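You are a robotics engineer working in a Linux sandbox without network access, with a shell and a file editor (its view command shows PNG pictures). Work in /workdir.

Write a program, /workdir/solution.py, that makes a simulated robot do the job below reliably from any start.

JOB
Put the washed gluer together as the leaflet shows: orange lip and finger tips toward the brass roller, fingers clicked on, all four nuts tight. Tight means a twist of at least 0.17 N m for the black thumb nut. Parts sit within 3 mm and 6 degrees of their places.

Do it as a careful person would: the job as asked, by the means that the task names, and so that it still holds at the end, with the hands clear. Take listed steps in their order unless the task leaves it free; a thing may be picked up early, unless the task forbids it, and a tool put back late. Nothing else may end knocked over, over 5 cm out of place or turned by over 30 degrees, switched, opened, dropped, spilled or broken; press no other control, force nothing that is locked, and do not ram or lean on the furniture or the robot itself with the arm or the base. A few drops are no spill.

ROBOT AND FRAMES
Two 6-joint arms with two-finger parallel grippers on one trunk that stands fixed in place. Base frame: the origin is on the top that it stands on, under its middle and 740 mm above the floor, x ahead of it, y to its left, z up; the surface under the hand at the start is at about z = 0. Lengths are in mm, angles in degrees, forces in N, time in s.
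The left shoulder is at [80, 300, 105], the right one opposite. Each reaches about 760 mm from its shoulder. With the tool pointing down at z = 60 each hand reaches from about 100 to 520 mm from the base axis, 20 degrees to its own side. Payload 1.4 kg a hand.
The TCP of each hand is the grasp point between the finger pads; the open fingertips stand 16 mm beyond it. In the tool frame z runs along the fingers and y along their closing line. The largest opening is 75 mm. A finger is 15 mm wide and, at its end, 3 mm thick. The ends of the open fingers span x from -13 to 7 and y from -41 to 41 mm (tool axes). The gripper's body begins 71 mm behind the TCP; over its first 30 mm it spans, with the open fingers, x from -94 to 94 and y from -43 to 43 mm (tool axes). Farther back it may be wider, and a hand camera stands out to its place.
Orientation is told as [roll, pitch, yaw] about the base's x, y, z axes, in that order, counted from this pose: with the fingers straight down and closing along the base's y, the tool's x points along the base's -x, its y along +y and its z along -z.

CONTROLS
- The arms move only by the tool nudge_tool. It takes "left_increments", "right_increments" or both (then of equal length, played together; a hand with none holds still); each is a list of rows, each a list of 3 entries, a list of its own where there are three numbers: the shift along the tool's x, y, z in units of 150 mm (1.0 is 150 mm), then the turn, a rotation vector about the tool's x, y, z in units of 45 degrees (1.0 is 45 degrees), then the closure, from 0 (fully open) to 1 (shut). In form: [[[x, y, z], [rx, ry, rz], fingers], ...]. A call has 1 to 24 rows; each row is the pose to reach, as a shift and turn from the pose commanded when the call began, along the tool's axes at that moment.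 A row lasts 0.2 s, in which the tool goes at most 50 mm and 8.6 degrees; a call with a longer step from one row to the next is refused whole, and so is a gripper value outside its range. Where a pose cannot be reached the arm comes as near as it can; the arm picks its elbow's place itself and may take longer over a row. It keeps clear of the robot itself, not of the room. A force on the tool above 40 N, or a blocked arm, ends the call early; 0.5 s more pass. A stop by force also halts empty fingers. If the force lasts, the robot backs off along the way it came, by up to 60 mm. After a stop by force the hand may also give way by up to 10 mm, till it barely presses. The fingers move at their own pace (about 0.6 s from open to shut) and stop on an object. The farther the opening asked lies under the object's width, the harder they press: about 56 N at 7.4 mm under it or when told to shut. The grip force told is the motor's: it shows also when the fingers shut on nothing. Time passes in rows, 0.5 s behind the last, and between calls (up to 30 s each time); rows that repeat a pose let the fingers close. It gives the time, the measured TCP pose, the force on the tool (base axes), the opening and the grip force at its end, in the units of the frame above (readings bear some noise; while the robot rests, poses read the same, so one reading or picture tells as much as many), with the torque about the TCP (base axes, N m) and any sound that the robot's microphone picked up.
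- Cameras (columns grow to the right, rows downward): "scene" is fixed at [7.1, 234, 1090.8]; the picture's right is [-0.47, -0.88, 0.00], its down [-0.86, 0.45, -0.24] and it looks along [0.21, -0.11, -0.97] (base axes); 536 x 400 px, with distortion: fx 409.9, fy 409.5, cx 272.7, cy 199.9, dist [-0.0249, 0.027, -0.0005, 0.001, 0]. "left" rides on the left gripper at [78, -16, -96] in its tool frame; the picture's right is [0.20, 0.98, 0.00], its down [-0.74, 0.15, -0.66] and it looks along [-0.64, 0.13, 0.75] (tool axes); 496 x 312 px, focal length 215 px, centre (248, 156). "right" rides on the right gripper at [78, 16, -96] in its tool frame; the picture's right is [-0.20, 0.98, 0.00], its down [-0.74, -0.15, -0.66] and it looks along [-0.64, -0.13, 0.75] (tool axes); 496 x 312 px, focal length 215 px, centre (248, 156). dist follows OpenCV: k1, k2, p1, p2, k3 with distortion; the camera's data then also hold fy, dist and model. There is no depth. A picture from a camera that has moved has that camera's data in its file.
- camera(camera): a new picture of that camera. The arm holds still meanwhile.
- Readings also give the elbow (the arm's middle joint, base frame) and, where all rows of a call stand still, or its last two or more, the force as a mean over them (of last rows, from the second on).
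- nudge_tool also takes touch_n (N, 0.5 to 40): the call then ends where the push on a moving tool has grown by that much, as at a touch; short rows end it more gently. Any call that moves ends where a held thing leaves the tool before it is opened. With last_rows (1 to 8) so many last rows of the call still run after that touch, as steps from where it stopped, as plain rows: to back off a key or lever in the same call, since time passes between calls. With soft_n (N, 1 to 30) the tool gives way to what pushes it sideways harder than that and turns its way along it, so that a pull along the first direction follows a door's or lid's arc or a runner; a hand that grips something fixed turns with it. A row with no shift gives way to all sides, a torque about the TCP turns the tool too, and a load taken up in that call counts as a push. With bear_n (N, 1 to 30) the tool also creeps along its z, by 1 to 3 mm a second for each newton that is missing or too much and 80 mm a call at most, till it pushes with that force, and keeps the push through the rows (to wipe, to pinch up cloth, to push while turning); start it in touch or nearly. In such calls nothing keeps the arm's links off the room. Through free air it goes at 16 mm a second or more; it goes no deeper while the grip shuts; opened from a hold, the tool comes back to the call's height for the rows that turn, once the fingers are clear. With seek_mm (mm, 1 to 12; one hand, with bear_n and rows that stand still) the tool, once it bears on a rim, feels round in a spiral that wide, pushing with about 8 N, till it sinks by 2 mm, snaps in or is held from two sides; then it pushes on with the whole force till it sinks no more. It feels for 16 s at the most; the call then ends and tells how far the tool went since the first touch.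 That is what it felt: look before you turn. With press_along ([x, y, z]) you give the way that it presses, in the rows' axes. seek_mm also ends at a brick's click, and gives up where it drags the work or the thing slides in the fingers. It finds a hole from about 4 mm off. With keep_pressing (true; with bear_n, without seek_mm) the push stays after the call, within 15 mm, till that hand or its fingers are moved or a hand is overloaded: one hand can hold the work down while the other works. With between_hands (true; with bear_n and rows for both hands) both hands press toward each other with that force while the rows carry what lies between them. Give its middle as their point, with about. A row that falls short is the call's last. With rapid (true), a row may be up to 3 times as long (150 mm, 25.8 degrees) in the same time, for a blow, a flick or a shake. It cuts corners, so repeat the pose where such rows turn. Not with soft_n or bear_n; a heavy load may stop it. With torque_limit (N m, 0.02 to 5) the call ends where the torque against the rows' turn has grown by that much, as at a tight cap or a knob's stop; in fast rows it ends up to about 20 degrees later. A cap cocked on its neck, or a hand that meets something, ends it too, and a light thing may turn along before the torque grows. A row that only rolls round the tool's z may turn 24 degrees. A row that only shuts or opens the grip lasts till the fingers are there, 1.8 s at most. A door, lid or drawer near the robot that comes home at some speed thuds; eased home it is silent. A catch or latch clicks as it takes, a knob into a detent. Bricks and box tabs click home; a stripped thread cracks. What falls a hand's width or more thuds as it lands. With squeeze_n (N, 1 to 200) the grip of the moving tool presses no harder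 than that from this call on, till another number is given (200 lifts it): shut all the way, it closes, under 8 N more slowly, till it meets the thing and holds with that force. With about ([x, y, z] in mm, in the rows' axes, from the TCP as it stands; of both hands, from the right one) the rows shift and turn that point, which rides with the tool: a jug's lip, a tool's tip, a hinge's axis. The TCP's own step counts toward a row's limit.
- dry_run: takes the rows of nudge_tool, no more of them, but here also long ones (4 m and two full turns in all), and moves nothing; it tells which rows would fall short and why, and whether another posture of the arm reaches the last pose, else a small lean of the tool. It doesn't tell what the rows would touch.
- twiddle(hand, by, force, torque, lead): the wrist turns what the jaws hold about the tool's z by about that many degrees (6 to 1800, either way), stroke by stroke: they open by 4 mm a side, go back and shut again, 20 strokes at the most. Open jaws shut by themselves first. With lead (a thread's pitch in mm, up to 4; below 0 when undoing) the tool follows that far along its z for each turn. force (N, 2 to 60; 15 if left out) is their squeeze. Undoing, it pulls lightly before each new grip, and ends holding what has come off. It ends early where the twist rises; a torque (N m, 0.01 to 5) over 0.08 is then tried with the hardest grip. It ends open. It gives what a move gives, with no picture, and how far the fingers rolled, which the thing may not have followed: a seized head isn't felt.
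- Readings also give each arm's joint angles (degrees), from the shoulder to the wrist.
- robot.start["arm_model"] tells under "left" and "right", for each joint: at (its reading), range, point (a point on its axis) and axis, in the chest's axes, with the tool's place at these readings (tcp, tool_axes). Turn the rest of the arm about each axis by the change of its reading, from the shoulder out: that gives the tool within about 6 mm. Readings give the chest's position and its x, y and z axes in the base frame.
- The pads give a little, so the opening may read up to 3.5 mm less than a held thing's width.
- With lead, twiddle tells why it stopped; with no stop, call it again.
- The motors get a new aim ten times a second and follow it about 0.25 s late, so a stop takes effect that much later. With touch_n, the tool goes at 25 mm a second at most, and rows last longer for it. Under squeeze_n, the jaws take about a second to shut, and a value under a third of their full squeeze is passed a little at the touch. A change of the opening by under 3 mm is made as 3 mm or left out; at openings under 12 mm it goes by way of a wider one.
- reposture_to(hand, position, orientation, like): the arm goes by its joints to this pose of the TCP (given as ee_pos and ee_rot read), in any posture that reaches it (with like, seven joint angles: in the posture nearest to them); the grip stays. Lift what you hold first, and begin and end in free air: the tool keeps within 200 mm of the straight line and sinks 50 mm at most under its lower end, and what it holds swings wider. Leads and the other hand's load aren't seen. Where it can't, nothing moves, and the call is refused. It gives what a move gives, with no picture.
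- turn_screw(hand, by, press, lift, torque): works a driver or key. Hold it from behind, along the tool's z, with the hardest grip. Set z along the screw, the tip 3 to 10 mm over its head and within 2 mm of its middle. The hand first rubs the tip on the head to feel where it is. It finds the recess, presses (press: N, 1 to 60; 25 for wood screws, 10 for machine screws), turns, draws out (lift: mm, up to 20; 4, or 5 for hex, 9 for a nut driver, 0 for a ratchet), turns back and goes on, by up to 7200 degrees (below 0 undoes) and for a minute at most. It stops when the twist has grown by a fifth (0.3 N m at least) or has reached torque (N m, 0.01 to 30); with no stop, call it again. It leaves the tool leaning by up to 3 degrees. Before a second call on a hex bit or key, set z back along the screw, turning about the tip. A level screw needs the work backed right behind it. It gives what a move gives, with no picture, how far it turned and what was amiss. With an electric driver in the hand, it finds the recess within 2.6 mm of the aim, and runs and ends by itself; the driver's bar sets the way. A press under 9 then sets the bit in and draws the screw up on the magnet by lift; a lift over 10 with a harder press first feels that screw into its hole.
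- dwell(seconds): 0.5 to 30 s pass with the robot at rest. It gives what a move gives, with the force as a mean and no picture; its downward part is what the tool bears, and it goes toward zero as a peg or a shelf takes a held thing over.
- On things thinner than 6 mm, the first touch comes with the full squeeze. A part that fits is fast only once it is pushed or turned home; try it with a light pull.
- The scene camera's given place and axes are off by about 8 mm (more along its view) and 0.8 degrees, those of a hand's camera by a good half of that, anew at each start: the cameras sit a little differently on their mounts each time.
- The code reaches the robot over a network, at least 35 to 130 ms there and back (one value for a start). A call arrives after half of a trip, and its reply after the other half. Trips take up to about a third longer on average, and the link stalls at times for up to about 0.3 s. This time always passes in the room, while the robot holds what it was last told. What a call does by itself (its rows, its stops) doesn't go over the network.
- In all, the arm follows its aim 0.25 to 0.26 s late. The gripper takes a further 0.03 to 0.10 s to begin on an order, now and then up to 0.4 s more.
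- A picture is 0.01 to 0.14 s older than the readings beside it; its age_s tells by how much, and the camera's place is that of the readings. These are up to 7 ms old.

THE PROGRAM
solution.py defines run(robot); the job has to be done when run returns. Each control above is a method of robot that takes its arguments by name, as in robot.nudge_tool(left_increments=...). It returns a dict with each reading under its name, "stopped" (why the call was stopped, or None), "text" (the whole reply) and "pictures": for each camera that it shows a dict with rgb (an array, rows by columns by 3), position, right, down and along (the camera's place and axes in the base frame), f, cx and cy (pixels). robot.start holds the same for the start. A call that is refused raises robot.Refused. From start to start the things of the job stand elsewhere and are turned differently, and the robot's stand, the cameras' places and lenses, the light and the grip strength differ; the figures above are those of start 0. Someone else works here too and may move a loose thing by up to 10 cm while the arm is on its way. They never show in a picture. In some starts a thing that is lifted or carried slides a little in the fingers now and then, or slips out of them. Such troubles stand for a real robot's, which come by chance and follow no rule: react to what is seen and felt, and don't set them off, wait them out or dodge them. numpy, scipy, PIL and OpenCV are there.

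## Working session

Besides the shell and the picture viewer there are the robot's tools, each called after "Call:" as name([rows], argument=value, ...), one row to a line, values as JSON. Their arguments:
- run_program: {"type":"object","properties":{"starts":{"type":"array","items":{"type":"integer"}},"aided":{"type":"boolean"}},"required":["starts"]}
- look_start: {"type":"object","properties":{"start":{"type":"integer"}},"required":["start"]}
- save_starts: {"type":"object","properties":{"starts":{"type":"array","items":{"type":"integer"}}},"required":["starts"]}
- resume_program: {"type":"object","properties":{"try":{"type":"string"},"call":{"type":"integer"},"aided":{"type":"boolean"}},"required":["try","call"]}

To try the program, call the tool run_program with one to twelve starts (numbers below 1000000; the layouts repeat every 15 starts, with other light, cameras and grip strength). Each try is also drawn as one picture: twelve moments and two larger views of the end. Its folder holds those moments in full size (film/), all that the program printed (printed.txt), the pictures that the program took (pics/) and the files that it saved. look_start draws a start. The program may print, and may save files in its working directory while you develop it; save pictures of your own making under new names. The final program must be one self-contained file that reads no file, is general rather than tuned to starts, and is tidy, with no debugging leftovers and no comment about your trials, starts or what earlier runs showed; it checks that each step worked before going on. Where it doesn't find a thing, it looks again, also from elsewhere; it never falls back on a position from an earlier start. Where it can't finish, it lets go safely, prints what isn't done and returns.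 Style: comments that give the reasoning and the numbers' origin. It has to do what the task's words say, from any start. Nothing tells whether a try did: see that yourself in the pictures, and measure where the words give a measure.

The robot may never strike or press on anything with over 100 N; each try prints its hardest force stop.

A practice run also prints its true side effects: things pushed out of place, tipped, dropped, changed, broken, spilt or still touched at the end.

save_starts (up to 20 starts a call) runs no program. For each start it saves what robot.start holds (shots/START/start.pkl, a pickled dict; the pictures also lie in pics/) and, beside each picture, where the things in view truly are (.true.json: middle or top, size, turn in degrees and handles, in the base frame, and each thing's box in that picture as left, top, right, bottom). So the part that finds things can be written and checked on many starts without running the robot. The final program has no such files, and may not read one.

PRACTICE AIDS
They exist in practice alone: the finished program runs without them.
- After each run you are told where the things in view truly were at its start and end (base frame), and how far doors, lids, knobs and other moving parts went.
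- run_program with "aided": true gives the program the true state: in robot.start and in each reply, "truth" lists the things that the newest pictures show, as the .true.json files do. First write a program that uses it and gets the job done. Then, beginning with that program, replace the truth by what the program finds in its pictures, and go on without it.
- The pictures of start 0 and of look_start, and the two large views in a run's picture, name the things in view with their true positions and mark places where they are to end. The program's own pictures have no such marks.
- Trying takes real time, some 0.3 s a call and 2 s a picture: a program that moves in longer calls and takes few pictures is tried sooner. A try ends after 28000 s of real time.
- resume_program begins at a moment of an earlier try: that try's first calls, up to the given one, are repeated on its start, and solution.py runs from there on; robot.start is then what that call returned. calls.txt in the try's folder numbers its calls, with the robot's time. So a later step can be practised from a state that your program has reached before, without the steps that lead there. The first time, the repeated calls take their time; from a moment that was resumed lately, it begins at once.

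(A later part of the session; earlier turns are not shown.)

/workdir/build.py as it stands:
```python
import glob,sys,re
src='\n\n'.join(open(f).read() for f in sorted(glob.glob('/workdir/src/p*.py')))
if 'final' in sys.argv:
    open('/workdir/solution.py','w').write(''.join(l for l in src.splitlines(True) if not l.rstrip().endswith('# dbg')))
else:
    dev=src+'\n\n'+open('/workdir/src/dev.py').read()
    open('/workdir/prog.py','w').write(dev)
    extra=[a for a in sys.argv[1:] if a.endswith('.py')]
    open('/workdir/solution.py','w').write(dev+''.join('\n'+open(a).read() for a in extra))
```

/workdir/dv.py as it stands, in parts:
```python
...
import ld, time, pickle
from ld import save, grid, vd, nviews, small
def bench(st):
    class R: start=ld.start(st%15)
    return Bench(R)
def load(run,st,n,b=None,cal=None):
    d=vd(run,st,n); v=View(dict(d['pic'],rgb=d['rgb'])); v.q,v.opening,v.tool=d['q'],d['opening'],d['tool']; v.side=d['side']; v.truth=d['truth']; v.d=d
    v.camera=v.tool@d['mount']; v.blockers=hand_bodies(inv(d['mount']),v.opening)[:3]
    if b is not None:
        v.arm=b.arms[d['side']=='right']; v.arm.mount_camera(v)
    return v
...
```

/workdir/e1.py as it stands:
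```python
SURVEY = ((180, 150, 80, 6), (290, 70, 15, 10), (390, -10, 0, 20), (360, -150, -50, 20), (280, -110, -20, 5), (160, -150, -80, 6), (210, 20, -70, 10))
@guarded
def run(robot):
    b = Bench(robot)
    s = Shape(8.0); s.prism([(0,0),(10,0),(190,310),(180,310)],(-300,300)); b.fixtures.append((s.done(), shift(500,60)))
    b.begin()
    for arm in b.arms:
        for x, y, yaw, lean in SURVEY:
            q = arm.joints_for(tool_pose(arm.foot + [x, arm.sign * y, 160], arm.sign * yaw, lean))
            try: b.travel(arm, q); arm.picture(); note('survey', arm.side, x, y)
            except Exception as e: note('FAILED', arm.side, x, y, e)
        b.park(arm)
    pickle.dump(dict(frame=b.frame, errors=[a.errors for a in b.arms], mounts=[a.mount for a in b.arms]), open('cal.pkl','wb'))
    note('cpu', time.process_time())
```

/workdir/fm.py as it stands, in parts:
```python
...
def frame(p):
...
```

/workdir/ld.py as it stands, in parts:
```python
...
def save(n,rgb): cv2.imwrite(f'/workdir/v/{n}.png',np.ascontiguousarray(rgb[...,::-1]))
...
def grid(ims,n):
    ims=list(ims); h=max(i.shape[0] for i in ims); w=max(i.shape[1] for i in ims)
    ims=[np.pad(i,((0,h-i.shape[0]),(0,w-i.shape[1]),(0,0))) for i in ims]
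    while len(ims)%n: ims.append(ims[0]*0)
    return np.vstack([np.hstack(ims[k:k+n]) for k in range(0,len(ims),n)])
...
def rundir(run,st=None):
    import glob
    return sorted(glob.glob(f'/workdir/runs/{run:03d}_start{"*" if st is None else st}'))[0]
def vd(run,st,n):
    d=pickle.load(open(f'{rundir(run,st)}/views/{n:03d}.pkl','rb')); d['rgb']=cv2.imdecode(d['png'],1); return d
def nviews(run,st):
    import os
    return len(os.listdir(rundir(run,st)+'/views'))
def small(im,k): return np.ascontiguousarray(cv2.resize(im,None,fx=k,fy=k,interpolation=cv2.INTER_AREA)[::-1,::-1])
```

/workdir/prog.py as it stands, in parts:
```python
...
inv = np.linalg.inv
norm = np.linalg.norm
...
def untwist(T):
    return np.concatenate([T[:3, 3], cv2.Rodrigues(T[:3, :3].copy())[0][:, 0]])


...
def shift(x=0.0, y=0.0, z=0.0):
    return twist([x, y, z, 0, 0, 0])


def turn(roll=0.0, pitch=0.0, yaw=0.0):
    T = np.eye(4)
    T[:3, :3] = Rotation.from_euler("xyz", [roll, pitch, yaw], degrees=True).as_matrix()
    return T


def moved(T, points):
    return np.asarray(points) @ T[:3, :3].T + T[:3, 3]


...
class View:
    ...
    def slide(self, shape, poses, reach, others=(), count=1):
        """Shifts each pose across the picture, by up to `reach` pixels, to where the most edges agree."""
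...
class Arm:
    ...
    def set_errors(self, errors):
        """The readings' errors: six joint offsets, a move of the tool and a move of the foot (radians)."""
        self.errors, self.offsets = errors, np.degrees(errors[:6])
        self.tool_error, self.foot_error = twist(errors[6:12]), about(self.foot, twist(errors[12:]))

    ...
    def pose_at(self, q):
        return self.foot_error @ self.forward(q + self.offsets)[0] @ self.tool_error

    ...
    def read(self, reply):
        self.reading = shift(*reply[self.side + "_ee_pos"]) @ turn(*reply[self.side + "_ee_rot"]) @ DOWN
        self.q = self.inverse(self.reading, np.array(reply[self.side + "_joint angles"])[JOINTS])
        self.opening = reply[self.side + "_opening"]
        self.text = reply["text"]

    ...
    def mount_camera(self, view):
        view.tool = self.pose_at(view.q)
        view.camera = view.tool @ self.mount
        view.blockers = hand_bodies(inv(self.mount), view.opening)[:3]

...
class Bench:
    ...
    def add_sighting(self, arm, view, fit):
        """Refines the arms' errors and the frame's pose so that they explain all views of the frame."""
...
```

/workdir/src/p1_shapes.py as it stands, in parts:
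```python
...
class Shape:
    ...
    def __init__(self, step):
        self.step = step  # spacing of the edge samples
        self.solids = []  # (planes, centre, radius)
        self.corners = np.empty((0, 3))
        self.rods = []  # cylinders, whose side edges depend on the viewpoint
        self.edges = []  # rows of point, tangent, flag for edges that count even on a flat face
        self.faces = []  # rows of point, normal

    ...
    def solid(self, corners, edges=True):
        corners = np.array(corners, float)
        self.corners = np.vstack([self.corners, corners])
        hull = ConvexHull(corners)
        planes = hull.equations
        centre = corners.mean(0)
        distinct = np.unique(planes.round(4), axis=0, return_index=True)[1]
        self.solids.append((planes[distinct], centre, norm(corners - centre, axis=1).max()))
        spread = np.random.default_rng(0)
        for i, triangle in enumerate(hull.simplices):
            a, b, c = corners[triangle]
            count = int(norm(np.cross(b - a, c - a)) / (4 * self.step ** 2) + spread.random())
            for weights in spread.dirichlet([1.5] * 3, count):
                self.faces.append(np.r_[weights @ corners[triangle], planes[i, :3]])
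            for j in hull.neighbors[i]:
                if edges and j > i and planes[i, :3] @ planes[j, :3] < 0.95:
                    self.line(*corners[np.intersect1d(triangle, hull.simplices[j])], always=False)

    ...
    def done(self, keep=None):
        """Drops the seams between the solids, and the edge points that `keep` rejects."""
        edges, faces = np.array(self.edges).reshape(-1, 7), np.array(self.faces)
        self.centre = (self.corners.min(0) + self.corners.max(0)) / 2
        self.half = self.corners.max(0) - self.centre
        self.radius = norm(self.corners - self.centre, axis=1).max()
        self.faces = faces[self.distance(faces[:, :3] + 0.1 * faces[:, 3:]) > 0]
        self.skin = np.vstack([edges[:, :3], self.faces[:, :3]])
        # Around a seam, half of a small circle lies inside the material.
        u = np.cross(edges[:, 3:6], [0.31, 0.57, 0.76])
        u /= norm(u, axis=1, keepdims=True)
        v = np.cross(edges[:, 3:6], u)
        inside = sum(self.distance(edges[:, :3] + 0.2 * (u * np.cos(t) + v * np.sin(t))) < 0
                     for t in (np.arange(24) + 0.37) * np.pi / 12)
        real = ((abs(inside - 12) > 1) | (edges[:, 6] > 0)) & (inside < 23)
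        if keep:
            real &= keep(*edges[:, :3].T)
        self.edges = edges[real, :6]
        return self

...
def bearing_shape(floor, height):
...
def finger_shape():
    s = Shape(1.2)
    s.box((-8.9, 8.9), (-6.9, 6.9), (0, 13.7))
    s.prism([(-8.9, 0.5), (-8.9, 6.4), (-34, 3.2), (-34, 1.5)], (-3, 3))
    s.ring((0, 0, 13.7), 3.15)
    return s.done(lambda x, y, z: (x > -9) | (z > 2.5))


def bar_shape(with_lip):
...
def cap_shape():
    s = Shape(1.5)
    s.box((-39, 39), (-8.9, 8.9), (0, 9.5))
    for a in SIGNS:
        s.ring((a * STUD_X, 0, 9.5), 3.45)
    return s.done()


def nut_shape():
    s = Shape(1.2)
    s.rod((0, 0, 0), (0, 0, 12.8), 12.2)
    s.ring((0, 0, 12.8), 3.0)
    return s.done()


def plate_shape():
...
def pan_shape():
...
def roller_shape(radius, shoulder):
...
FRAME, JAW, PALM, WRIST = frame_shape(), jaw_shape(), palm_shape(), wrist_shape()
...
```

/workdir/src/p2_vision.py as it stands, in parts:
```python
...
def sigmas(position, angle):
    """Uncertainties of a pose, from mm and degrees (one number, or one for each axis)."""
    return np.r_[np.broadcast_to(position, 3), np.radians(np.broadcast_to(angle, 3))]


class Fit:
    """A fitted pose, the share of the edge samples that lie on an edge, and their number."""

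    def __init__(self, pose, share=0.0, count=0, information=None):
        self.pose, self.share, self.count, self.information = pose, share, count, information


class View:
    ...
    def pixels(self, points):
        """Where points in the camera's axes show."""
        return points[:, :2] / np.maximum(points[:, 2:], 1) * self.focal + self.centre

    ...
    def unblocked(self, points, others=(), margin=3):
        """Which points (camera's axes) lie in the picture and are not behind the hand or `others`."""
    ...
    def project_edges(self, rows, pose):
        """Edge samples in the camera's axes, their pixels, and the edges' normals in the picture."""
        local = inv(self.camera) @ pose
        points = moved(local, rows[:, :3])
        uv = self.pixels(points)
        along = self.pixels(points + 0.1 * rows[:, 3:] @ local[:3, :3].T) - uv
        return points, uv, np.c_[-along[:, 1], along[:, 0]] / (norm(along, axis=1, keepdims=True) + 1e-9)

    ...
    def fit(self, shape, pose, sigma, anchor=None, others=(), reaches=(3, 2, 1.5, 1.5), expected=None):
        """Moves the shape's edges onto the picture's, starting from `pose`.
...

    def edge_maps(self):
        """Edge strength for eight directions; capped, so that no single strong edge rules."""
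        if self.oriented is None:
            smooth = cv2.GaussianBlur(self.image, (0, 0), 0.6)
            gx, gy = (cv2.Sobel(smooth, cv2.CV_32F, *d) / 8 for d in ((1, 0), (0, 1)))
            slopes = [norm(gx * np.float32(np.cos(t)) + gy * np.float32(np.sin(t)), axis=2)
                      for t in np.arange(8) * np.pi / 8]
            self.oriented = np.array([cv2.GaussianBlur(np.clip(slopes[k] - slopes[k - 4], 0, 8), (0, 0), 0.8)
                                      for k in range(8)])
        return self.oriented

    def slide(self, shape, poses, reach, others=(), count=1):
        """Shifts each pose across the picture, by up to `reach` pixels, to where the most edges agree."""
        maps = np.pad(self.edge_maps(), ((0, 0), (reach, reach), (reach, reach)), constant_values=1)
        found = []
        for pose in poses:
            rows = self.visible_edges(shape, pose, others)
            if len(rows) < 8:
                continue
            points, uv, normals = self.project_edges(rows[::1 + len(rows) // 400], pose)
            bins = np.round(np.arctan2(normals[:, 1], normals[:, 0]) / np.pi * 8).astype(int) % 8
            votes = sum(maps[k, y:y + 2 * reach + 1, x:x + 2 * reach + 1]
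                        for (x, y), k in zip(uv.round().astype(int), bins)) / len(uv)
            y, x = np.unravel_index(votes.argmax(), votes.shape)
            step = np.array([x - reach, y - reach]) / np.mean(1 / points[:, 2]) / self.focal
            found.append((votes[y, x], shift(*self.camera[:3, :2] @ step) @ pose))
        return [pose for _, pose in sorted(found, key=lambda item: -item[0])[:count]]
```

Call:
run_program(starts=[15,16,20,21,22,23,25,27], aided=true)

```text
start 15: the program ran to its end; ended at 114 s after 108 calls; force stops 0; side effects: none; picture: runs/012_start15/film.png
truly, at the start (base frame, mm): bronze bearing middle [223.0, 408.0, 15.0], turned -103.0 degrees; nylon bearing middle [336.0, -325.0, 16.0], turned -104.0 degrees; red cheek cap middle [367.0, 482.0, 5.0], turned -88.0 degrees; bronze bearing middle [199.0, 487.0, 15.0], turned -83.0 degrees; nylon bearing middle [526.0, -299.0, 16.0], turned -58.0 degrees; red cheek cap middle [270.0, -393.0, 5.0], turned -69.0 degrees; steel glue pan middle [192.0, 301.0, 12.0], turned -95.0 degrees; brass glue roller middle [324.0, 315.0, 25.0], turned -90.0 degrees; black rubber roller middle [396.0, 315.0, 25.0], turned -90.0 degrees; orange wiper bar middle [311.0, -193.0, 8.0], turned -90.0 degrees; peg bar middle [363.0, -190.0, 11.0], turned -90.0 degrees; steel feed plate middle [227.0, -197.0, 17.0], turned -98.0 degrees; black thumb nut middle [143.0, 44.0, 7.0], turned -118.0 degrees; black thumb nut middle [211.0, 172.0, 7.0], turned -89.0 degrees; black thumb nut middle [189.0, 125.0, 7.0], turned -77.0 degrees; black thumb nut middle [180.0, -55.0, 7.0], turned -85.0 degrees
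truly, at the end (base frame, mm): bronze bearing middle [223.0, 408.0, 15.0], turned -103.0 degrees; nylon bearing middle [336.0, -325.0, 16.0], turned -104.0 degrees; red cheek cap middle [367.0, 482.0, 5.0], turned -88.0 degrees; bronze bearing middle [199.0, 487.0, 15.0], turned -83.0 degrees; nylon bearing middle [526.0, -299.0, 16.0], turned -58.0 degrees; red cheek cap middle [270.0, -393.0, 5.0], turned -69.0 degrees; steel glue pan middle [192.0, 301.0, 12.0], turned -95.0 degrees; brass glue roller middle [324.0, 315.0, 25.0], turned -90.0 degrees; black rubber roller middle [396.0, 315.0, 25.0], turned -90.0 degrees; orange wiper bar middle [311.0, -193.0, 8.0], turned -90.0 degrees; peg bar middle [363.0, -190.0, 11.0], turned -90.0 degrees; steel feed plate middle [227.0, -197.0, 17.0], turned -98.0 degrees; black thumb nut middle [143.0, 44.0, 7.0], turned -118.0 degrees; black thumb nut middle [211.0, 172.0, 7.0], turned -89.0 degrees; black thumb nut middle [189.0, 125.0, 7.0], turned -77.0 degrees; black thumb nut middle [180.0, -55.0, 7.0], turned -85.0 degrees

start 16: the program ran to its end; ended at 116 s after 103 calls; force stops 0; side effects: none; picture: runs/012_start16/film.png
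truly, at the start (base frame, mm): bronze bearing middle [200.0, 411.0, 15.0], turned -117.0 degrees; nylon bearing middle [318.0, -342.0, 16.0], turned -95.0 degrees; red cheek cap middle [347.0, 453.0, 5.0], turned -110.0 degrees; bronze bearing middle [139.0, 417.0, 15.0], turned -73.0 degrees; nylon bearing middle [523.0, -315.0, 16.0], turned -73.0 degrees; red cheek cap middle [232.0, -384.0, 5.0], turned -106.0 degrees; steel glue pan middle [188.0, 280.0, 12.0], turned -78.0 degrees; brass glue roller middle [324.0, 315.0, 25.0], turned -90.0 degrees; black rubber roller middle [396.0, 315.0, 25.0], turned -90.0 degrees; orange wiper bar middle [310.0, -196.0, 8.0], turned -93.0 degrees; peg bar middle [368.0, -177.0, 11.0], turned -89.0 degrees; steel feed plate middle [222.0, -171.0, 17.0], turned -88.0 degrees; black thumb nut middle [164.0, 76.0, 7.0], turned -91.0 degrees; black thumb nut middle [208.0, 72.0, 7.0], turned -100.0 degrees; black thumb nut middle [172.0, 15.0, 7.0], turned -82.0 degrees; black thumb nut middle [223.0, -13.0, 7.0], turned -84.0 degrees
truly, at the end (base frame, mm): nylon bearing middle [318.0, -342.0, 16.0], turned -95.0 degrees; nylon bearing middle [523.0, -315.0, 16.0], turned -73.0 degrees; red cheek cap middle [232.0, -384.0, 5.0], turned -106.0 degrees; steel glue pan middle [188.0, 280.0, 12.0], turned -78.0 degrees; brass glue roller middle [324.0, 315.0, 25.0], turned -90.0 degrees; black rubber roller middle [396.0, 315.0, 25.0], turned -90.0 degrees; orange wiper bar middle [310.0, -196.0, 8.0], turned -93.0 degrees; peg bar middle [368.0, -177.0, 11.0], turned -89.0 degrees; steel feed plate middle [222.0, -171.0, 17.0], turned -88.0 degrees; black thumb nut middle [164.0, 76.0, 7.0], turned -91.0 degrees; black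 thumb nut middle [208.0, 72.0, 7.0], turned -100.0 degrees; black thumb nut middle [172.0, 15.0, 7.0], turned -82.0 degrees; black thumb nut middle [223.0, -13.0, 7.0], turned -84.0 degrees; brass stripper finger middle [426.0, -97.0, 7.0], turned -14.0 degrees; brass stripper finger middle [437.0, -195.0, 7.0], turned 6.0 degrees; brass stripper finger middle [460.0, -259.0, 7.0], turned -12.0 degrees

start 20: the program ran to its end; ended at 111 s after 108 calls; force stops 0; side effects: none; picture: runs/012_start20/film.png
truly, at the start (base frame, mm): nylon bearing middle [250.0, -260.0, 16.0], turned -93.0 degrees; red cheek cap middle [412.0, 468.0, 5.0], turned -87.0 degrees; bronze bearing middle [238.0, 463.0, 15.0], turned -93.0 degrees; nylon bearing middle [343.0, -364.0, 16.0], turned -80.0 degrees; red cheek cap middle [223.0, -363.0, 5.0], turned -98.0 degrees; steel glue pan middle [169.0, 277.0, 12.0], turned -89.0 degrees; brass glue roller middle [324.0, 315.0, 25.0], turned -90.0 degrees; black rubber roller middle [396.0, 315.0, 25.0], turned -90.0 degrees; orange wiper bar middle [317.0, -196.0, 8.0], turned -88.0 degrees; peg bar middle [474.0, -126.0, 11.0], turned -86.0 degrees; steel feed plate middle [163.0, -164.0, 7.0], turned -81.0 degrees; black thumb nut middle [210.0, 157.0, 7.0], turned -108.0 degrees; black thumb nut middle [193.0, 94.0, 7.0], turned -121.0 degrees; black thumb nut middle [166.0, 10.0, 7.0], turned -84.0 degrees; black thumb nut middle [188.0, -40.0, 7.0], turned -78.0 degrees; brass stripper finger middle [422.0, -103.0, 7.0], turned 20.0 degrees
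truly, at the end (base frame, mm): bronze bearing middle [257.0, 306.0, 15.0], turned -76.0 degrees; nylon bearing middle [250.0, -260.0, 16.0], turned -93.0 degrees; red cheek cap middle [412.0, 468.0, 5.0], turned -87.0 degrees; bronze bearing middle [238.0, 463.0, 15.0], turned -93.0 degrees; nylon bearing middle [343.0, -364.0, 16.0], turned -80.0 degrees; red cheek cap middle [223.0, -363.0, 5.0], turned -98.0 degrees; steel glue pan middle [169.0, 277.0, 12.0], turned -89.0 degrees; brass glue roller middle [324.0, 315.0, 25.0], turned -90.0 degrees; black rubber roller middle [396.0, 315.0, 25.0], turned -90.0 degrees; orange wiper bar middle [317.0, -196.0, 8.0], turned -88.0 degrees; peg bar middle [474.0, -126.0, 11.0], turned -86.0 degrees; steel feed plate middle [163.0, -164.0, 7.0], turned -81.0 degrees; black thumb nut middle [210.0, 157.0, 7.0], turned -108.0 degrees; black thumb nut middle [193.0, 94.0, 7.0], turned -121.0 degrees; black thumb nut middle [166.0, 10.0, 7.0], turned -84.0 degrees; black thumb nut middle [188.0, -40.0, 7.0], turned -78.0 degrees

start 21: the program ran to its end; ended at 124 s after 105 calls; force stops 0; side effects: none; picture: runs/012_start21/film.png
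truly, at the start (base frame, mm): nylon bearing middle [235.0, -351.0, 16.0], turned -98.0 degrees; red cheek cap middle [428.0, 461.0, 5.0], turned -113.0 degrees; bronze bearing middle [128.0, 450.0, 15.0], turned -110.0 degrees; nylon bearing middle [478.0, -227.0, 16.0], turned -64.0 degrees; red cheek cap middle [337.0, -398.0, 5.0], turned -76.0 degrees; steel glue pan middle [178.0, 269.0, 12.0], turned -94.0 degrees; brass glue roller middle [324.0, 315.0, 25.0], turned -90.0 degrees; black rubber roller middle [396.0, 315.0, 25.0], turned -90.0 degrees; orange wiper bar middle [277.0, -195.0, 8.0], turned -95.0 degrees; peg bar middle [352.0, -207.0, 11.0], turned -84.0 degrees; steel feed plate middle [98.0, -108.0, 7.0], turned -93.0 degrees; black thumb nut middle [258.0, 235.0, 7.0], turned -98.0 degrees; black thumb nut middle [167.0, 3.0, 7.0], turned -84.0 degrees; black thumb nut middle [222.0, 107.0, 7.0], turned -93.0 degrees; black thumb nut middle [146.0, 58.0, 7.0], turned -80.0 degrees; brass stripper finger middle [475.0, -103.0, 7.0], turned -14.0 degrees
truly, at the end (base frame, mm): bronze bearing middle [227.0, 400.0, 15.0], turned -100.0 degrees; nylon bearing middle [235.0, -351.0, 16.0], turned -98.0 degrees; red cheek cap middle [428.0, 461.0, 5.0], turned -113.0 degrees; nylon bearing middle [478.0, -227.0, 16.0], turned -64.0 degrees; red cheek cap middle [337.0, -398.0, 5.0], turned -76.0 degrees; steel glue pan middle [178.0, 269.0, 12.0], turned -94.0 degrees; brass glue roller middle [324.0, 315.0, 25.0], turned -90.0 degrees; black rubber roller middle [396.0, 315.0, 25.0], turned -90.0 degrees; orange wiper bar middle [277.0, -195.0, 8.0], turned -95.0 degrees; peg bar middle [352.0, -207.0, 11.0], turned -84.0 degrees; steel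 feed plate middle [98.0, -108.0, 7.0], turned -93.0 degrees; black thumb nut middle [258.0, 235.0, 7.0], turned -98.0 degrees; black thumb nut middle [167.0, 3.0, 7.0], turned -84.0 degrees; black thumb nut middle [222.0, 107.0, 7.0], turned -93.0 degrees; black thumb nut middle [146.0, 58.0, 7.0], turned -80.0 degrees; brass stripper finger middle [475.0, -103.0, 7.0], turned -14.0 degrees

start 22: the program ran to its end; ended at 123 s after 108 calls; force stops 0; side effects: none; picture: runs/012_start22/film.png
truly, at the start (base frame, mm): nylon bearing middle [237.0, -306.0, 16.0], turned -100.0 degrees; red cheek cap middle [394.0, 479.0, 5.0], turned -65.0 degrees; bronze bearing middle [276.0, 508.0, 15.0], turned -115.0 degrees; nylon bearing middle [429.0, -314.0, 16.0], turned -125.0 degrees; red cheek cap middle [370.0, -378.0, 5.0], turned -79.0 degrees; steel glue pan middle [202.0, 272.0, 12.0], turned -81.0 degrees; brass glue roller middle [324.0, 315.0, 25.0], turned -90.0 degrees; black rubber roller middle [396.0, 315.0, 25.0], turned -90.0 degrees; orange wiper bar middle [276.0, -173.0, 8.0], turned -91.0 degrees; peg bar middle [338.0, -185.0, 11.0], turned -99.0 degrees; steel feed plate middle [155.0, -182.0, 7.0], turned -79.0 degrees; black thumb nut middle [216.0, 164.0, 7.0], turned -84.0 degrees; black thumb nut middle [177.0, 90.0, 7.0], turned -103.0 degrees; black thumb nut middle [221.0, 79.0, 7.0], turned -87.0 degrees; black thumb nut middle [159.0, -22.0, 7.0], turned -78.0 degrees; brass stripper finger middle [415.0, -112.0, 7.0], turned 9.0 degrees
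truly, at the end (base frame, mm): bronze bearing middle [248.0, 417.0, 15.0], turned -82.0 degrees; nylon bearing middle [237.0, -306.0, 16.0], turned -100.0 degrees; nylon bearing middle [429.0, -314.0, 16.0], turned -125.0 degrees; red cheek cap middle [370.0, -378.0, 5.0], turned -79.0 degrees; steel glue pan middle [202.0, 272.0, 12.0], turned -81.0 degrees; brass glue roller middle [324.0, 315.0, 25.0], turned -90.0 degrees; black rubber roller middle [396.0, 315.0, 25.0], turned -90.0 degrees; orange wiper bar middle [276.0, -173.0, 8.0], turned -91.0 degrees; peg bar middle [338.0, -185.0, 11.0], turned -99.0 degrees; steel feed plate middle [155.0, -182.0, 7.0], turned -79.0 degrees; black thumb nut middle [216.0, 164.0, 7.0], turned -84.0 degrees; black thumb nut middle [177.0, 90.0, 7.0], turned -103.0 degrees; black thumb nut middle [221.0, 79.0, 7.0], turned -87.0 degrees; black thumb nut middle [159.0, -22.0, 7.0], turned -78.0 degrees; brass stripper finger middle [415.0, -112.0, 7.0], turned 9.0 degrees; brass stripper finger middle [489.0, -184.0, 7.0], turned -10.0 degrees

start 23: the program ran to its end; ended at 118 s after 108 calls; force stops 0; side effects: none; picture: runs/012_start23/film.png
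truly, at the start (base frame, mm): bronze bearing middle [184.0, 416.0, 15.0], turned -67.0 degrees; nylon bearing middle [279.0, -364.0, 16.0], turned -104.0 degrees; red cheek cap middle [304.0, 494.0, 5.0], turned -105.0 degrees; bronze bearing middle [261.0, 399.0, 15.0], turned -73.0 degrees; nylon bearing middle [425.0, -308.0, 16.0], turned -92.0 degrees; red cheek cap middle [161.0, -344.0, 5.0], turned -122.0 degrees; steel glue pan middle [203.0, 287.0, 12.0], turned -87.0 degrees; brass glue roller middle [324.0, 315.0, 25.0], turned -90.0 degrees; black rubber roller middle [396.0, 315.0, 25.0], turned -90.0 degrees; orange wiper bar middle [295.0, -178.0, 8.0], turned -100.0 degrees; peg bar middle [366.0, -205.0, 11.0], turned -97.0 degrees; steel feed plate middle [158.0, -146.0, 7.0], turned -81.0 degrees; black thumb nut middle [208.0, 167.0, 7.0], turned -63.0 degrees; black thumb nut middle [195.0, 87.0, 7.0], turned -122.0 degrees; black thumb nut middle [219.0, 38.0, 7.0], turned -89.0 degrees; black thumb nut middle [146.0, 61.0, 7.0], turned -84.0 degrees
truly, at the end (base frame, mm): bronze bearing middle [184.0, 416.0, 15.0], turned -67.0 degrees; nylon bearing middle [279.0, -364.0, 16.0], turned -104.0 degrees; red cheek cap middle [304.0, 494.0, 5.0], turned -105.0 degrees; bronze bearing middle [261.0, 399.0, 15.0], turned -73.0 degrees; nylon bearing middle [425.0, -308.0, 16.0], turned -92.0 degrees; red cheek cap middle [161.0, -344.0, 5.0], turned -122.0 degrees; steel glue pan middle [203.0, 287.0, 12.0], turned -87.0 degrees; brass glue roller middle [324.0, 315.0, 25.0], turned -90.0 degrees; black rubber roller middle [396.0, 315.0, 25.0], turned -90.0 degrees; orange wiper bar middle [295.0, -178.0, 8.0], turned -100.0 degrees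; peg bar middle [366.0, -205.0, 11.0], turned -97.0 degrees; steel feed plate middle [158.0, -146.0, 7.0], turned -81.0 degrees; black thumb nut middle [208.0, 167.0, 7.0], turned -63.0 degrees; black thumb nut middle [195.0, 87.0, 7.0], turned -122.0 degrees; black thumb nut middle [219.0, 38.0, 7.0], turned -89.0 degrees; black thumb nut middle [146.0, 61.0, 7.0], turned -84.0 degrees

start 25: the program ran to its end; ended at 118 s after 108 calls; force stops 0; side effects: none; picture: runs/012_start25/film.png
truly, at the start (base frame, mm): bronze bearing middle [142.0, 409.0, 15.0], turned -100.0 degrees; nylon bearing middle [329.0, -345.0, 16.0], turned -114.0 degrees; red cheek cap middle [291.0, 498.0, 5.0], turned -104.0 degrees; nylon bearing middle [470.0, -350.0, 16.0], turned -91.0 degrees; red cheek cap middle [197.0, -346.0, 5.0], turned -83.0 degrees; steel glue pan middle [202.0, 298.0, 12.0], turned -84.0 degrees; brass glue roller middle [324.0, 315.0, 25.0], turned -90.0 degrees; black rubber roller middle [396.0, 315.0, 25.0], turned -90.0 degrees; orange wiper bar middle [312.0, -184.0, 8.0], turned -88.0 degrees; peg bar middle [379.0, -208.0, 11.0], turned -91.0 degrees; steel feed plate middle [233.0, -197.0, 17.0], turned -88.0 degrees; black thumb nut middle [192.0, 171.0, 7.0], turned -78.0 degrees; black thumb nut middle [179.0, 104.0, 7.0], turned -74.0 degrees; black thumb nut middle [170.0, 34.0, 7.0], turned -70.0 degrees; black thumb nut middle [217.0, -59.0, 7.0], turned -103.0 degrees; brass stripper finger middle [427.0, -123.0, 7.0], turned 14.0 degrees
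truly, at the end (base frame, mm): nylon bearing middle [329.0, -345.0, 16.0], turned -114.0 degrees; nylon bearing middle [470.0, -350.0, 16.0], turned -91.0 degrees; red cheek cap middle [197.0, -346.0, 5.0], turned -83.0 degrees; steel glue pan middle [202.0, 298.0, 12.0], turned -84.0 degrees; brass glue roller middle [324.0, 315.0, 25.0], turned -90.0 degrees; black rubber roller middle [396.0, 315.0, 25.0], turned -90.0 degrees; orange wiper bar middle [312.0, -184.0, 8.0], turned -88.0 degrees; peg bar middle [379.0, -208.0, 11.0], turned -91.0 degrees; steel feed plate middle [233.0, -197.0, 17.0], turned -88.0 degrees; black thumb nut middle [192.0, 171.0, 7.0], turned -78.0 degrees; black thumb nut middle [179.0, 104.0, 7.0], turned -74.0 degrees; black thumb nut middle [170.0, 34.0, 7.0], turned -70.0 degrees; black thumb nut middle [217.0, -59.0, 7.0], turned -103.0 degrees; brass stripper finger middle [427.0, -123.0, 7.0], turned 14.0 degrees; brass stripper finger middle [507.0, -172.0, 7.0], turned 17.0 degrees; brass stripper finger middle [476.0, -279.0, 7.0], turned 19.0 degrees

start 27: the program ran to its end; ended at 111 s after 108 calls; force stops 0; side effects: none; picture: runs/012_start27/film.png
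truly, at the start (base frame, mm): bronze bearing middle [153.0, 417.0, 15.0], turned -62.0 degrees; nylon bearing middle [288.0, -325.0, 16.0], turned -75.0 degrees; red cheek cap middle [316.0, 490.0, 5.0], turned -80.0 degrees; bronze bearing middle [231.0, 488.0, 15.0], turned -79.0 degrees; nylon bearing middle [537.0, -261.0, 16.0], turned -99.0 degrees; red cheek cap middle [170.0, -327.0, 5.0], turned -110.0 degrees; steel glue pan middle [207.0, 294.0, 12.0], turned -90.0 degrees; brass glue roller middle [324.0, 315.0, 25.0], turned -90.0 degrees; black rubber roller middle [396.0, 315.0, 25.0], turned -90.0 degrees; orange wiper bar middle [295.0, -189.0, 8.0], turned -85.0 degrees; peg bar middle [448.0, -201.0, 11.0], turned -87.0 degrees; steel feed plate middle [161.0, -142.0, 7.0], turned -86.0 degrees; black thumb nut middle [148.0, 105.0, 7.0], turned -70.0 degrees; black thumb nut middle [211.0, 127.0, 7.0], turned -80.0 degrees; black thumb nut middle [187.0, 27.0, 7.0], turned -112.0 degrees; black thumb nut middle [225.0, -85.0, 7.0], turned -77.0 degrees
truly, at the end (base frame, mm): nylon bearing middle [288.0, -325.0, 16.0], turned -75.0 degrees; nylon bearing middle [537.0, -261.0, 16.0], turned -99.0 degrees; red cheek cap middle [170.0, -327.0, 5.0], turned -110.0 degrees; steel glue pan middle [207.0, 294.0, 12.0], turned -90.0 degrees; brass glue roller middle [324.0, 315.0, 25.0], turned -90.0 degrees; black rubber roller middle [396.0, 315.0, 25.0], turned -90.0 degrees; orange wiper bar middle [295.0, -189.0, 8.0], turned -85.0 degrees; peg bar middle [448.0, -201.0, 11.0], turned -87.0 degrees; steel feed plate middle [161.0, -142.0, 7.0], turned -86.0 degrees; black thumb nut middle [148.0, 105.0, 7.0], turned -70.0 degrees; black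 thumb nut middle [211.0, 127.0, 7.0], turned -80.0 degrees; black thumb nut middle [187.0, 27.0, 7.0], turned -112.0 degrees; black thumb nut middle [225.0, -85.0, 7.0], turned -77.0 degrees; brass stripper finger middle [461.0, -25.0, 7.0], turned -3.0 degrees; brass stripper finger middle [391.0, -128.0, 7.0], turned -26.0 degrees; brass stripper finger middle [491.0, -156.0, 7.0], turned -16.0 degrees
```

```bash
cd /workdir
for s in 15 16 20 21 22 23 25 27; do echo $s $(grep '\] frame' runs/012_start$s/notes.txt | awk '{printf "%s ",$5}') $(grep -c FAILED runs/012_start$s/notes.txt) $(grep errors runs/012_start$s/notes.txt | tail -1 | sed 's/.*\] \[/[/'); done; grep -h 'FAILED\|dry\|STOP' runs/012_start*/notes.txt | cut -c1-200; python3 -c "
from ld import *
n=nviews(12,27); save('a',grid([small(vd(12,27,i)['rgb'],.62) for i in range(n-14,n)],5))"
```

```text
15 0.60 0.57 0.91 0.92 0.91 0.90 0.89 0.90 0.92 0.82 0.82 0.78 0.80 0.82 0.82 0.82 0 [356.92 46.06 0. 0. 0. -2.74]
16 0.55 0.49 0.54 0.52 0.80 0.81 0.81 0.82 0.78 0.81 0.83 0.85 0.82 0.85 0.85 0.84 0.82 1 [365.1 63.67 0. 0. 0. 0.6 ]
20 0.84 0.86 0.85 0.84 0.78 0.78 0.83 0.86 0.90 0.89 0.91 0.90 0.89 0.87 0 [346.63 61.6 0. 0. 0. 0.45]
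21 0.48 0.55 0.43 0.66 0.43 0.47 0.89 0.91 0.92 0.92 0.84 0.88 0.89 0.86 0.85 0.82 0.86 0.86 0.85 0 [334.26 66.35 0. 0. 0. 1.56]
22 0.70 0.43 0.50 0.43 0.83 0.85 0.86 0.86 0.83 0.84 0.82 0.71 0.90 0.87 0.88 0.88 0.85 0.91 0 [358.99 64.22 0. 0. 0. 0.9 ]
23 0.68 0.74 0.92 0.91 0.91 0.88 0.90 0.89 0.89 0.88 0.84 0.84 0.86 0.85 0.84 0 [341.17 57.18 0. 0. 0. -0.57]
25 0.56 0.42 0.50 0.45 0.84 0.84 0.85 0.84 0.79 0.79 0.79 0.82 0.82 0.80 0.79 0.83 0.81 0.80 0 [353.97 55.92 0. 0. 0. -0.63]
27 0.77 0.76 0.80 0.77 0.77 0.76 0.76 0.92 0.88 0.88 0.88 0.88 0.88 0.88 0 [351.92 64.76 0. 0. 0. 1.24]
[101 p31] FAILED right 210 20 unsupported operand type(s) for +: 'NoneType' and 'float'
```

View /workdir/v/a.png

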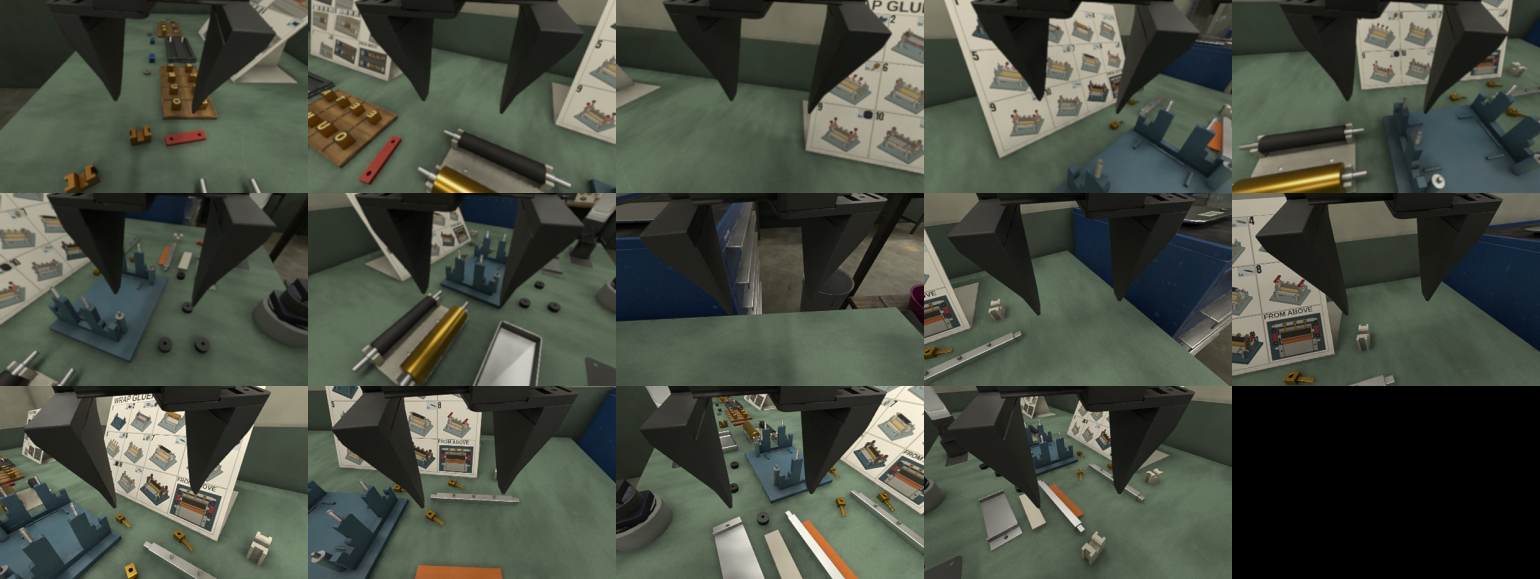

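```bash
cd /workdir && python3 - <<'EOF'
p='/workdir/src/p2_vision.py'; s=open(p).read()
a=s.index('    def edge_maps'); 
s=s[:a]+'''    def silhouette(self, bodies, grow=0):
        """A mask of the pixels that the bodies cover, widened by `grow` pixels."""
        mask = np.zeros(self.rgb.shape[:2], np.uint8)
        for shape, pose in bodies:
            local = inv(self.camera) @ pose
            for corners in shape.corners_by_solid:
                points = moved(local, corners)
                points = points[points[:, 2] > 5]
                if len(points) > 2:
                    outline = cv2.convexHull((16 * self.pixels(points)).round().astype(np.int32))
                    cv2.fillConvexPoly(mask, outline, 1, shift=4)
        return cv2.dilate(mask, np.ones((2 * grow + 1,) * 2)) > 0

    def hand_mask(self):
        return self.silhouette([(shape, self.camera @ pose) for shape, pose in self.blockers], 3)

    def edge_maps(self):
        """Edge strength for eight directions; capped, so that no single strong edge rules."""
        if self.oriented is None:
            smooth = cv2.GaussianBlur(self.image, (0, 0), 0.6)
            gx, gy = (cv2.Sobel(smooth, cv2.CV_32F, *d) / 8 for d in ((1, 0), (0, 1)))
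            slopes = [norm(gx * np.float32(np.cos(t)) + gy * np.float32(np.sin(t)), axis=2)
                      for t in np.arange(8) * np.pi / 8]
            self.oriented = np.array([cv2.GaussianBlur(np.clip(slopes[k] - slopes[k - 4], 0, 8), (0, 0), 0.8)
                                      for k in range(8)])
            self.oriented[:, self.hand_mask()] = 1  # neither for nor against
        return self.oriented

    def read_map(self, values, points, outside, *layer):
        """The values of a map where points (camera's axes, in an array of any shape) show."""
        u, v = self.pixels(points.reshape(-1, 3)).round().astype(int).T.reshape((2,) + points.shape[:-1])
        inside = (u >= 0) & (v >= 0) & (u < self.size[0]) & (v < self.size[1])
        return np.where(inside, values[(*layer, v * inside, u * inside)], outside)

    def sweep(self, shape, poses, offsets, paint=None, count=1):
        """Tries each pose at each offset, and gives those at which edges and colour agree best."""
        found, steps = [], (offsets @ self.camera[:3, :3])[:, None]
        for pose in poses:
            local = inv(self.camera) @ pose
            rows = shape.outline(inv(local)[:3, 3])
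            points, _, normals = self.project_edges(rows[::1 + len(rows) // 120], pose)
            bins = np.round(np.arctan2(normals[:, 1], normals[:, 0]) / np.pi * 8).astype(int) % 8
            votes = self.read_map(self.edge_maps(), points + steps, 1, bins).mean(1)
            if paint is not None:
                faces = shape.faces[::1 + len(shape.faces) // 60, :3]
                votes *= 0.2 + self.read_map(paint, moved(local, faces) + steps, 0.5).mean(1)
            found.append((votes.max(), shift(*offsets[votes.argmax()]) @ pose))
        return [pose for _, pose in sorted(found, key=lambda item: -item[0])[:count]]

'''+s[s.index('    def slide'):]
s=s.replace('''class Fit:''','''def grid(reach, step, axes=np.eye(3)[:2]):
    """Offsets within a disc or ball along the given axes."""
    line = np.arange(-(reach // step), reach // step + 1) * step
    points = np.stack(np.meshgrid(*[line] * len(axes)), -1).reshape(-1, len(axes))
    return points[norm(points, axis=1) <= reach] @ axes


class Fit:''')
open(p,'w').write(s)
p='/workdir/src/p1_shapes.py'; s=open(p).read()
s=s.replace("        self.corners = np.empty((0, 3))\n","        self.corners_by_solid = []\n").replace("        self.corners = np.vstack([self.corners, corners])\n","        self.corners_by_solid.append(corners)\n")
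s=s.replace("        self.centre = (self.corners.min(0)","        self.corners = np.vstack(self.corners_by_solid)\n        self.centre = (self.corners.min(0)")
open(p,'w').write(s)
EOF
sed -i 's/from ld import save, grid, vd/from ld import grid as tiles, save, vd/' dv.py
python3 build.py; cat >> dv.py <<'EOF'
def calibrated(run,st):
    b=bench(st); c=pickle.load(open(ld.rundir(run,st)+'/cal.pkl','rb')); b.frame=c['frame']
    for a,e,m in zip(b.arms,c['errors'],c['mounts']): a.set_errors(e); a.mount=m
    return b
def all_truth(run,st):
    T={}
    for n in range(nviews(run,st)):
        for t in vd(run,st,n)['truth'] or []: T[t['name'],tuple(t['centre'])]=t
    return list(T.values())
EOF
cat > t8.py <<'EOF'
from dv import *
SH={'bronze bearing':bearing_shape(15,30),'nylon bearing':bearing_shape(19.4,32),'red cheek cap':cap_shape(),'steel glue pan':pan_shape(),'brass glue roller':roller_shape(20,7),'black rubber roller':roller_shape(14,6),
'orange wiper bar':bar_shape(True),'peg bar':bar_shape(False),'steel feed plate':plate_shape(),'black thumb nut':nut_shape(),'brass stripper finger':finger_shape()}
out={}
for st in (15,16,20,21,22,23,25,27):
    b=calibrated(12,st); TR=all_truth(12,st)
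    if st==15: print({t['name'] for t in TR})
    print(st,[(t['centre'],t['yaw']) for t in TR if 'frame' in t['name']],untwist(b.frame)[[0,1,5]]*[1,1,57.3])
    for n in range(4,nviews(12,st)):
        v=load(12,st,n,b)
        if v.opening<70: continue
        for t in TR:
            s=SH.get(t['name'])
            if s is None: continue
            z=25 if 'roller' in t['name'] else 10*('plate' in t['name'] and t['centre'][2]>12)
            P=shift(*t['centre'][:2],z)@turn(yaw=t['yaw']+90)
            if 'finger' in t['name'] or 'wiper' in t['name']: P=P@shift(x=12.5 if 'finger' in t['name'] else -11)
            c=moved(inv(v.camera)@P,s.skin[::10])
            if v.unblocked(c,[(FRAME,b.frame)]).mean()<.9 or norm(c.mean(0))>400: continue
            g=v.sweep(s,[P@turn(yaw=y) for y in(-4,-2,0,2,4)],grid(20,1.5),count=2)
            f=max((v.fit(s,p,sigmas((5,5,2),(.5,.5,5)),reaches=(3,2,2,1.5,1.5)) for p in g),key=lambda f:f.share)
            m=cv2.erode(v.silhouette([(s,f.pose)]).astype('uint8'),np.ones((3,3)))>0
            out.setdefault(t['name'],[]).append(dict(st=st,n=n,share=f.share,pose=f.pose,P=P,col=v.colour[m&~v.hand_mask()][::3],d=norm(c.mean(0))))
pickle.dump(out,open('t8.pkl','wb'))
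for k,o in out.items():
    c=np.vstack([x['col'] for x in o if x['share']>.6]); print(k,len(o),'share',np.percentile([x['share'] for x in o],(5,25,50,90)),'z',np.percentile([x['pose'][2,3]-x['P'][2,3] for x in o],(10,50,90)))
    print('    ',*np.percentile(c,(5,25,50,75,95),axis=0).T)
EOF
time python3 t8.py
```

```text
{'red cheek cap', 'orange wiper bar', 'brass glue roller', 'bronze bearing', 'nylon bearing', 'steel glue pan', 'peg bar', 'steel feed plate', 'black thumb nut', 'black rubber roller'}
15 [] [356.92  46.06  -2.74]
16 [] [365.1   63.67   0.6 ]
20 [] [346.63  61.6    0.45]
21 [] [334.26  66.35   1.56]
22 [] [358.99  64.22   0.9 ]
23 [] [341.17  57.18  -0.57]
25 [] [353.97  55.92  -0.63]
27 [] [351.92  64.76   1.24]
brass glue roller 29 share [0.58 0.65 0.73 0.87] z [-4.4  -2.91 -1.01]
     [0.16 0.28 0.39 0.42 0.45] [-1.3  -1.07 -0.89 -0.54  0.07] [-0.79 -0.56 -0.37 -0.13  0.4 ]
black thumb nut 171 share [0.73 0.88 0.98 1.  ] z [-2.38 -1.27  0.04]
     [-0.05  0.07  0.15  0.16  0.18] [-0.05  0.06  0.12  0.14  0.15] [-1.78 -1.24 -0.76 -0.53 -0.3 ]
orange wiper bar 20 share [0.96 0.98 0.98 0.99] z [-3.39 -0.97  0.53]
     [0.01 0.12 0.16 0.62 0.72] [-0.57 -0.35  0.07  0.12  0.15] [-0.29 -0.12  0.18  0.44  0.65]
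steel feed plate 7 share [0.74 0.85 0.89 0.92] z [-5.98 -5.21 -3.08]
     [0.13 0.15 0.16 0.16 0.17] [0.09 0.11 0.13 0.14 0.15] [-0.46 -0.01  0.16  0.35  0.58]
peg bar 20 share [0.87 0.89 0.91 0.94] z [-1.93 -0.83  0.92]
     [0.01 0.06 0.15 0.16 0.17] [0.01 0.03 0.1  0.12 0.14] [-0.3  -0.15  0.27  0.39  0.53]
red cheek cap 20 share [0.69 0.91 0.97 1.  ] z [-3.14 -1.22  0.27]
     [0.73 0.96 1.03 1.09 1.22] [-0.12 -0.02  0.01  0.03  0.05] [-1.39 -0.72 -0.57 -0.47 -0.36]
bronze bearing 12 share [0.59 0.79 0.88 0.98] z [-4.09 -3.21 -1.57]
     [0.26 0.38 0.46 0.51 0.58] [-1.   -0.8  -0.63 -0.55 -0.35] [-1.19 -0.91 -0.66 -0.2   0.1 ]
black rubber roller 25 share [0.4  0.73 0.75 0.87] z [-3.89 -2.88 -1.41]
     [0.12 0.16 0.17 0.18 0.21] [0.04 0.1  0.12 0.13 0.15] [-1.52 -1.1  -0.83 -0.66  0.37]
nylon bearing 29 share [0.52 0.87 0.9  0.97] z [-1.97 -0.78  0.6 ]
     [0.13 0.16 0.17 0.18 0.2 ] [-0.02  0.02  0.03  0.06  0.07] [-0.44 -0.16  0.07  0.42  0.58]
brass stripper finger 37 share [0.74 0.8  0.91 0.98] z [-2.29 -1.56 -0.7 ]
     [0.14 0.25 0.33 0.38 0.44] [-1.37 -0.99 -0.8  -0.6  -0.31] [-0.79 -0.63 -0.35 -0.17  0.  ]
steel glue pan 5 share [0.59 0.62 0.64 0.82] z [-3.91 -1.12  0.2 ]
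     [0.   0.15 0.16 0.16 0.17] [0.01 0.1  0.12 0.13 0.15] [-0.51 -0.18  0.16  0.36  0.52]
real	0m19.966s
user	0m18.779s
sys	0m0.375s
```

```bash
cd /workdir && cat > t9.py <<'EOF'
from dv import *
out=pickle.load(open('t8.pkl','rb'))
SH={'orange wiper bar':bar_shape(True),'peg bar':bar_shape(False),'steel feed plate':plate_shape(),'steel glue pan':pan_shape(),'brass glue roller':roller_shape(20,7),'black thumb nut':nut_shape(),'red cheek cap':cap_shape(),'bronze bearing':bearing_shape(15,30),'nylon bearing':bearing_shape(19.4,32)}
Z={k:[] for k in SH}
for st in (15,16,20,21,22,23,25,27):
    b=calibrated(12,st); V=[load(12,st,n,b) for n in range(nviews(12,st))]
    for it in range(2):
        fits=[]
        for v in V:
            if v.opening<70: continue
            v.arm.mount_camera(v)
            f=max((v.fit(FRAME,p,sigmas(8,3),v.tool,reaches=(6,5,4,3,2,1.5,1.5)) for p in v.slide(FRAME,[b.frame],12)+[b.frame]),key=lambda f:f.share)
            if f.share>.72 and f.count>200: fits.append((v,f,v.tool))
        b.sightings=[(v.arm,v.q,inv(T)@f.pose,inv(inv(f.information+np.diag(sigmas(20,10)**-2.))+np.diag(sigmas(.3,.08)**2))) for v,f,T in fits[:-1]]
        b.add_sighting(fits[-1][0].arm,*fits[-1][:2])
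    e=np.array([untwist(inv(a.pose_at(q))@b.frame@inv(s))*U for a,q,s,w in b.sightings])
    print(st,len(fits),untwist(b.frame)[[0,1,5]]*[1,1,57.3],e.std(0),b.arms[0].offsets,b.arms[1].offsets,b.arms[0].errors[[14,16]]*[1,57],b.arms[1].errors[[14,16]]*[1,57])
    for k,s in SH.items():
        for x in out[k]:
            if x['st']!=st: continue
            v=V[x['n']]; v.arm.mount_camera(v); P=x['P']
            g=v.sweep(s,[P@turn(yaw=y) for y in(-4,-2,0,2,4)],grid(20,1.5),count=2)
            f=max((v.fit(s,p,sigmas((5,5,10),(.5,.5,5)),reaches=(3,2,2,1.5,1.5)) for p in g),key=lambda f:f.share)
            if f.share>.6: Z[k].append(np.r_[(f.pose-P)[:3,3],x['d']])
for k,z in Z.items(): z=np.array(z); print(k,len(z),np.median(z,0),z.std(0))
EOF
time python3 t9.py
```

```text
15 24 [356.44  46.41  -2.67] [0.42 0.57 0.37 0.11 0.12 0.15] [ 2.16  0.35 -0.26 -3.24 -1.23  1.57] [-2.92  0.06 -0.14  4.03 -1.57 -0.36] [-4.51 -0.81] [-6.23 -0.39]
16 22 [365.22  64.82   0.8 ] [0.39 0.41 0.41 0.12 0.13 0.11] [-0.98  0.19 -0.58 -1.3   0.23  1.92] [-0.17 -0.32 -0.49 -3.24 -2.08  0.66] [-5.4  -0.69] [-5.11 -0.22]
20 24 [348.86  60.87   0.28] [0.55 0.58 0.43 0.14 0.09 0.13] [-0.85  0.32 -0.45  2.12 -1.79  0.51] [ 0.12  0.65 -0.51  1.06 -0.64 -1.54] [-6.02 -0.71] [-7.12 -1.11]
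21 23 [336.05  67.58   1.62] [0.56 0.61 0.44 0.11 0.09 0.15] [-1.24 -0.38  0.78  5.67  0.04  0.56] [ 1.07  0.51 -0.28  1.83 -1.91 -2.53] [-7.21 -0.24] [-6.09 -1.2 ]
22 24 [359.53  64.95   0.71] [0.36 0.45 0.32 0.14 0.11 0.14] [-0.52  0.84 -0.37 -0.3   1.28  0.73] [ 0.81  0.17 -0.61 -1.67  0.74  0.57] [-3.06 -1.07] [-6.47 -0.54]
23 24 [340.02  58.49  -0.48] [0.41 0.59 0.33 0.11 0.08 0.15] [ 0.56  0.64 -0.35  3.06  0.44 -4.31] [-0.65  0.2   0.19  4.23  0.49  0.13] [-6.83 -0.96] [-5.93 -0.83]
25 22 [353.86  57.28  -0.63] [0.41 0.54 0.4  0.12 0.11 0.13] [ 0.55  0.51 -0.38 -0.37  0.75  3.04] [-0.87  0.7  -0.24  1.01 -0.61 -1.04] [-4.7  -0.86] [-4.41 -1.23]
27 23 [352.47  66.23   1.42] [0.52 0.54 0.32 0.13 0.12 0.16] [-2.29  0.58 -0.98  2.75 -2.49 -0.48] [ 0.93  0.59 -0.76 -1.35 -0.97 -2.34] [-8.91 -0.97] [-5.49 -0.9 ]
orange wiper bar 20 [ -4.51   1.45  -1.38 354.73] [ 8.44  6.    2.12 40.16]
peg bar 20 [ -6.61   2.66  -1.25 333.69] [10.06  7.32  1.75 50.49]
steel feed plate 7 [ -5.27   2.45  -4.47 352.89] [ 8.01  2.71  2.3  27.15]
steel glue pan 5 [ -8.61  -1.82  -0.48 338.38] [ 8.13  3.64  3.58 12.66]
brass glue roller 26 [  0.78   2.37  -4.23 371.31] [ 8.73  5.91  1.69 58.09]
black thumb nut 166 [ -2.69   0.98  -2.76 328.99] [ 9.05  3.18  1.95 40.17]
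red cheek cap 20 [  0.41   4.15  -3.23 285.58] [ 9.68  6.47  1.65 20.16]
bronze bearing 11 [ -7.26   3.71  -4.84 273.2 ] [ 9.02  4.07  1.58 48.63]
nylon bearing 25 [ -4.58   0.77  -1.81 279.07] [ 9.54  6.    1.4  33.45]
real	0m41.318s
user	0m39.666s
sys	0m0.279s
```

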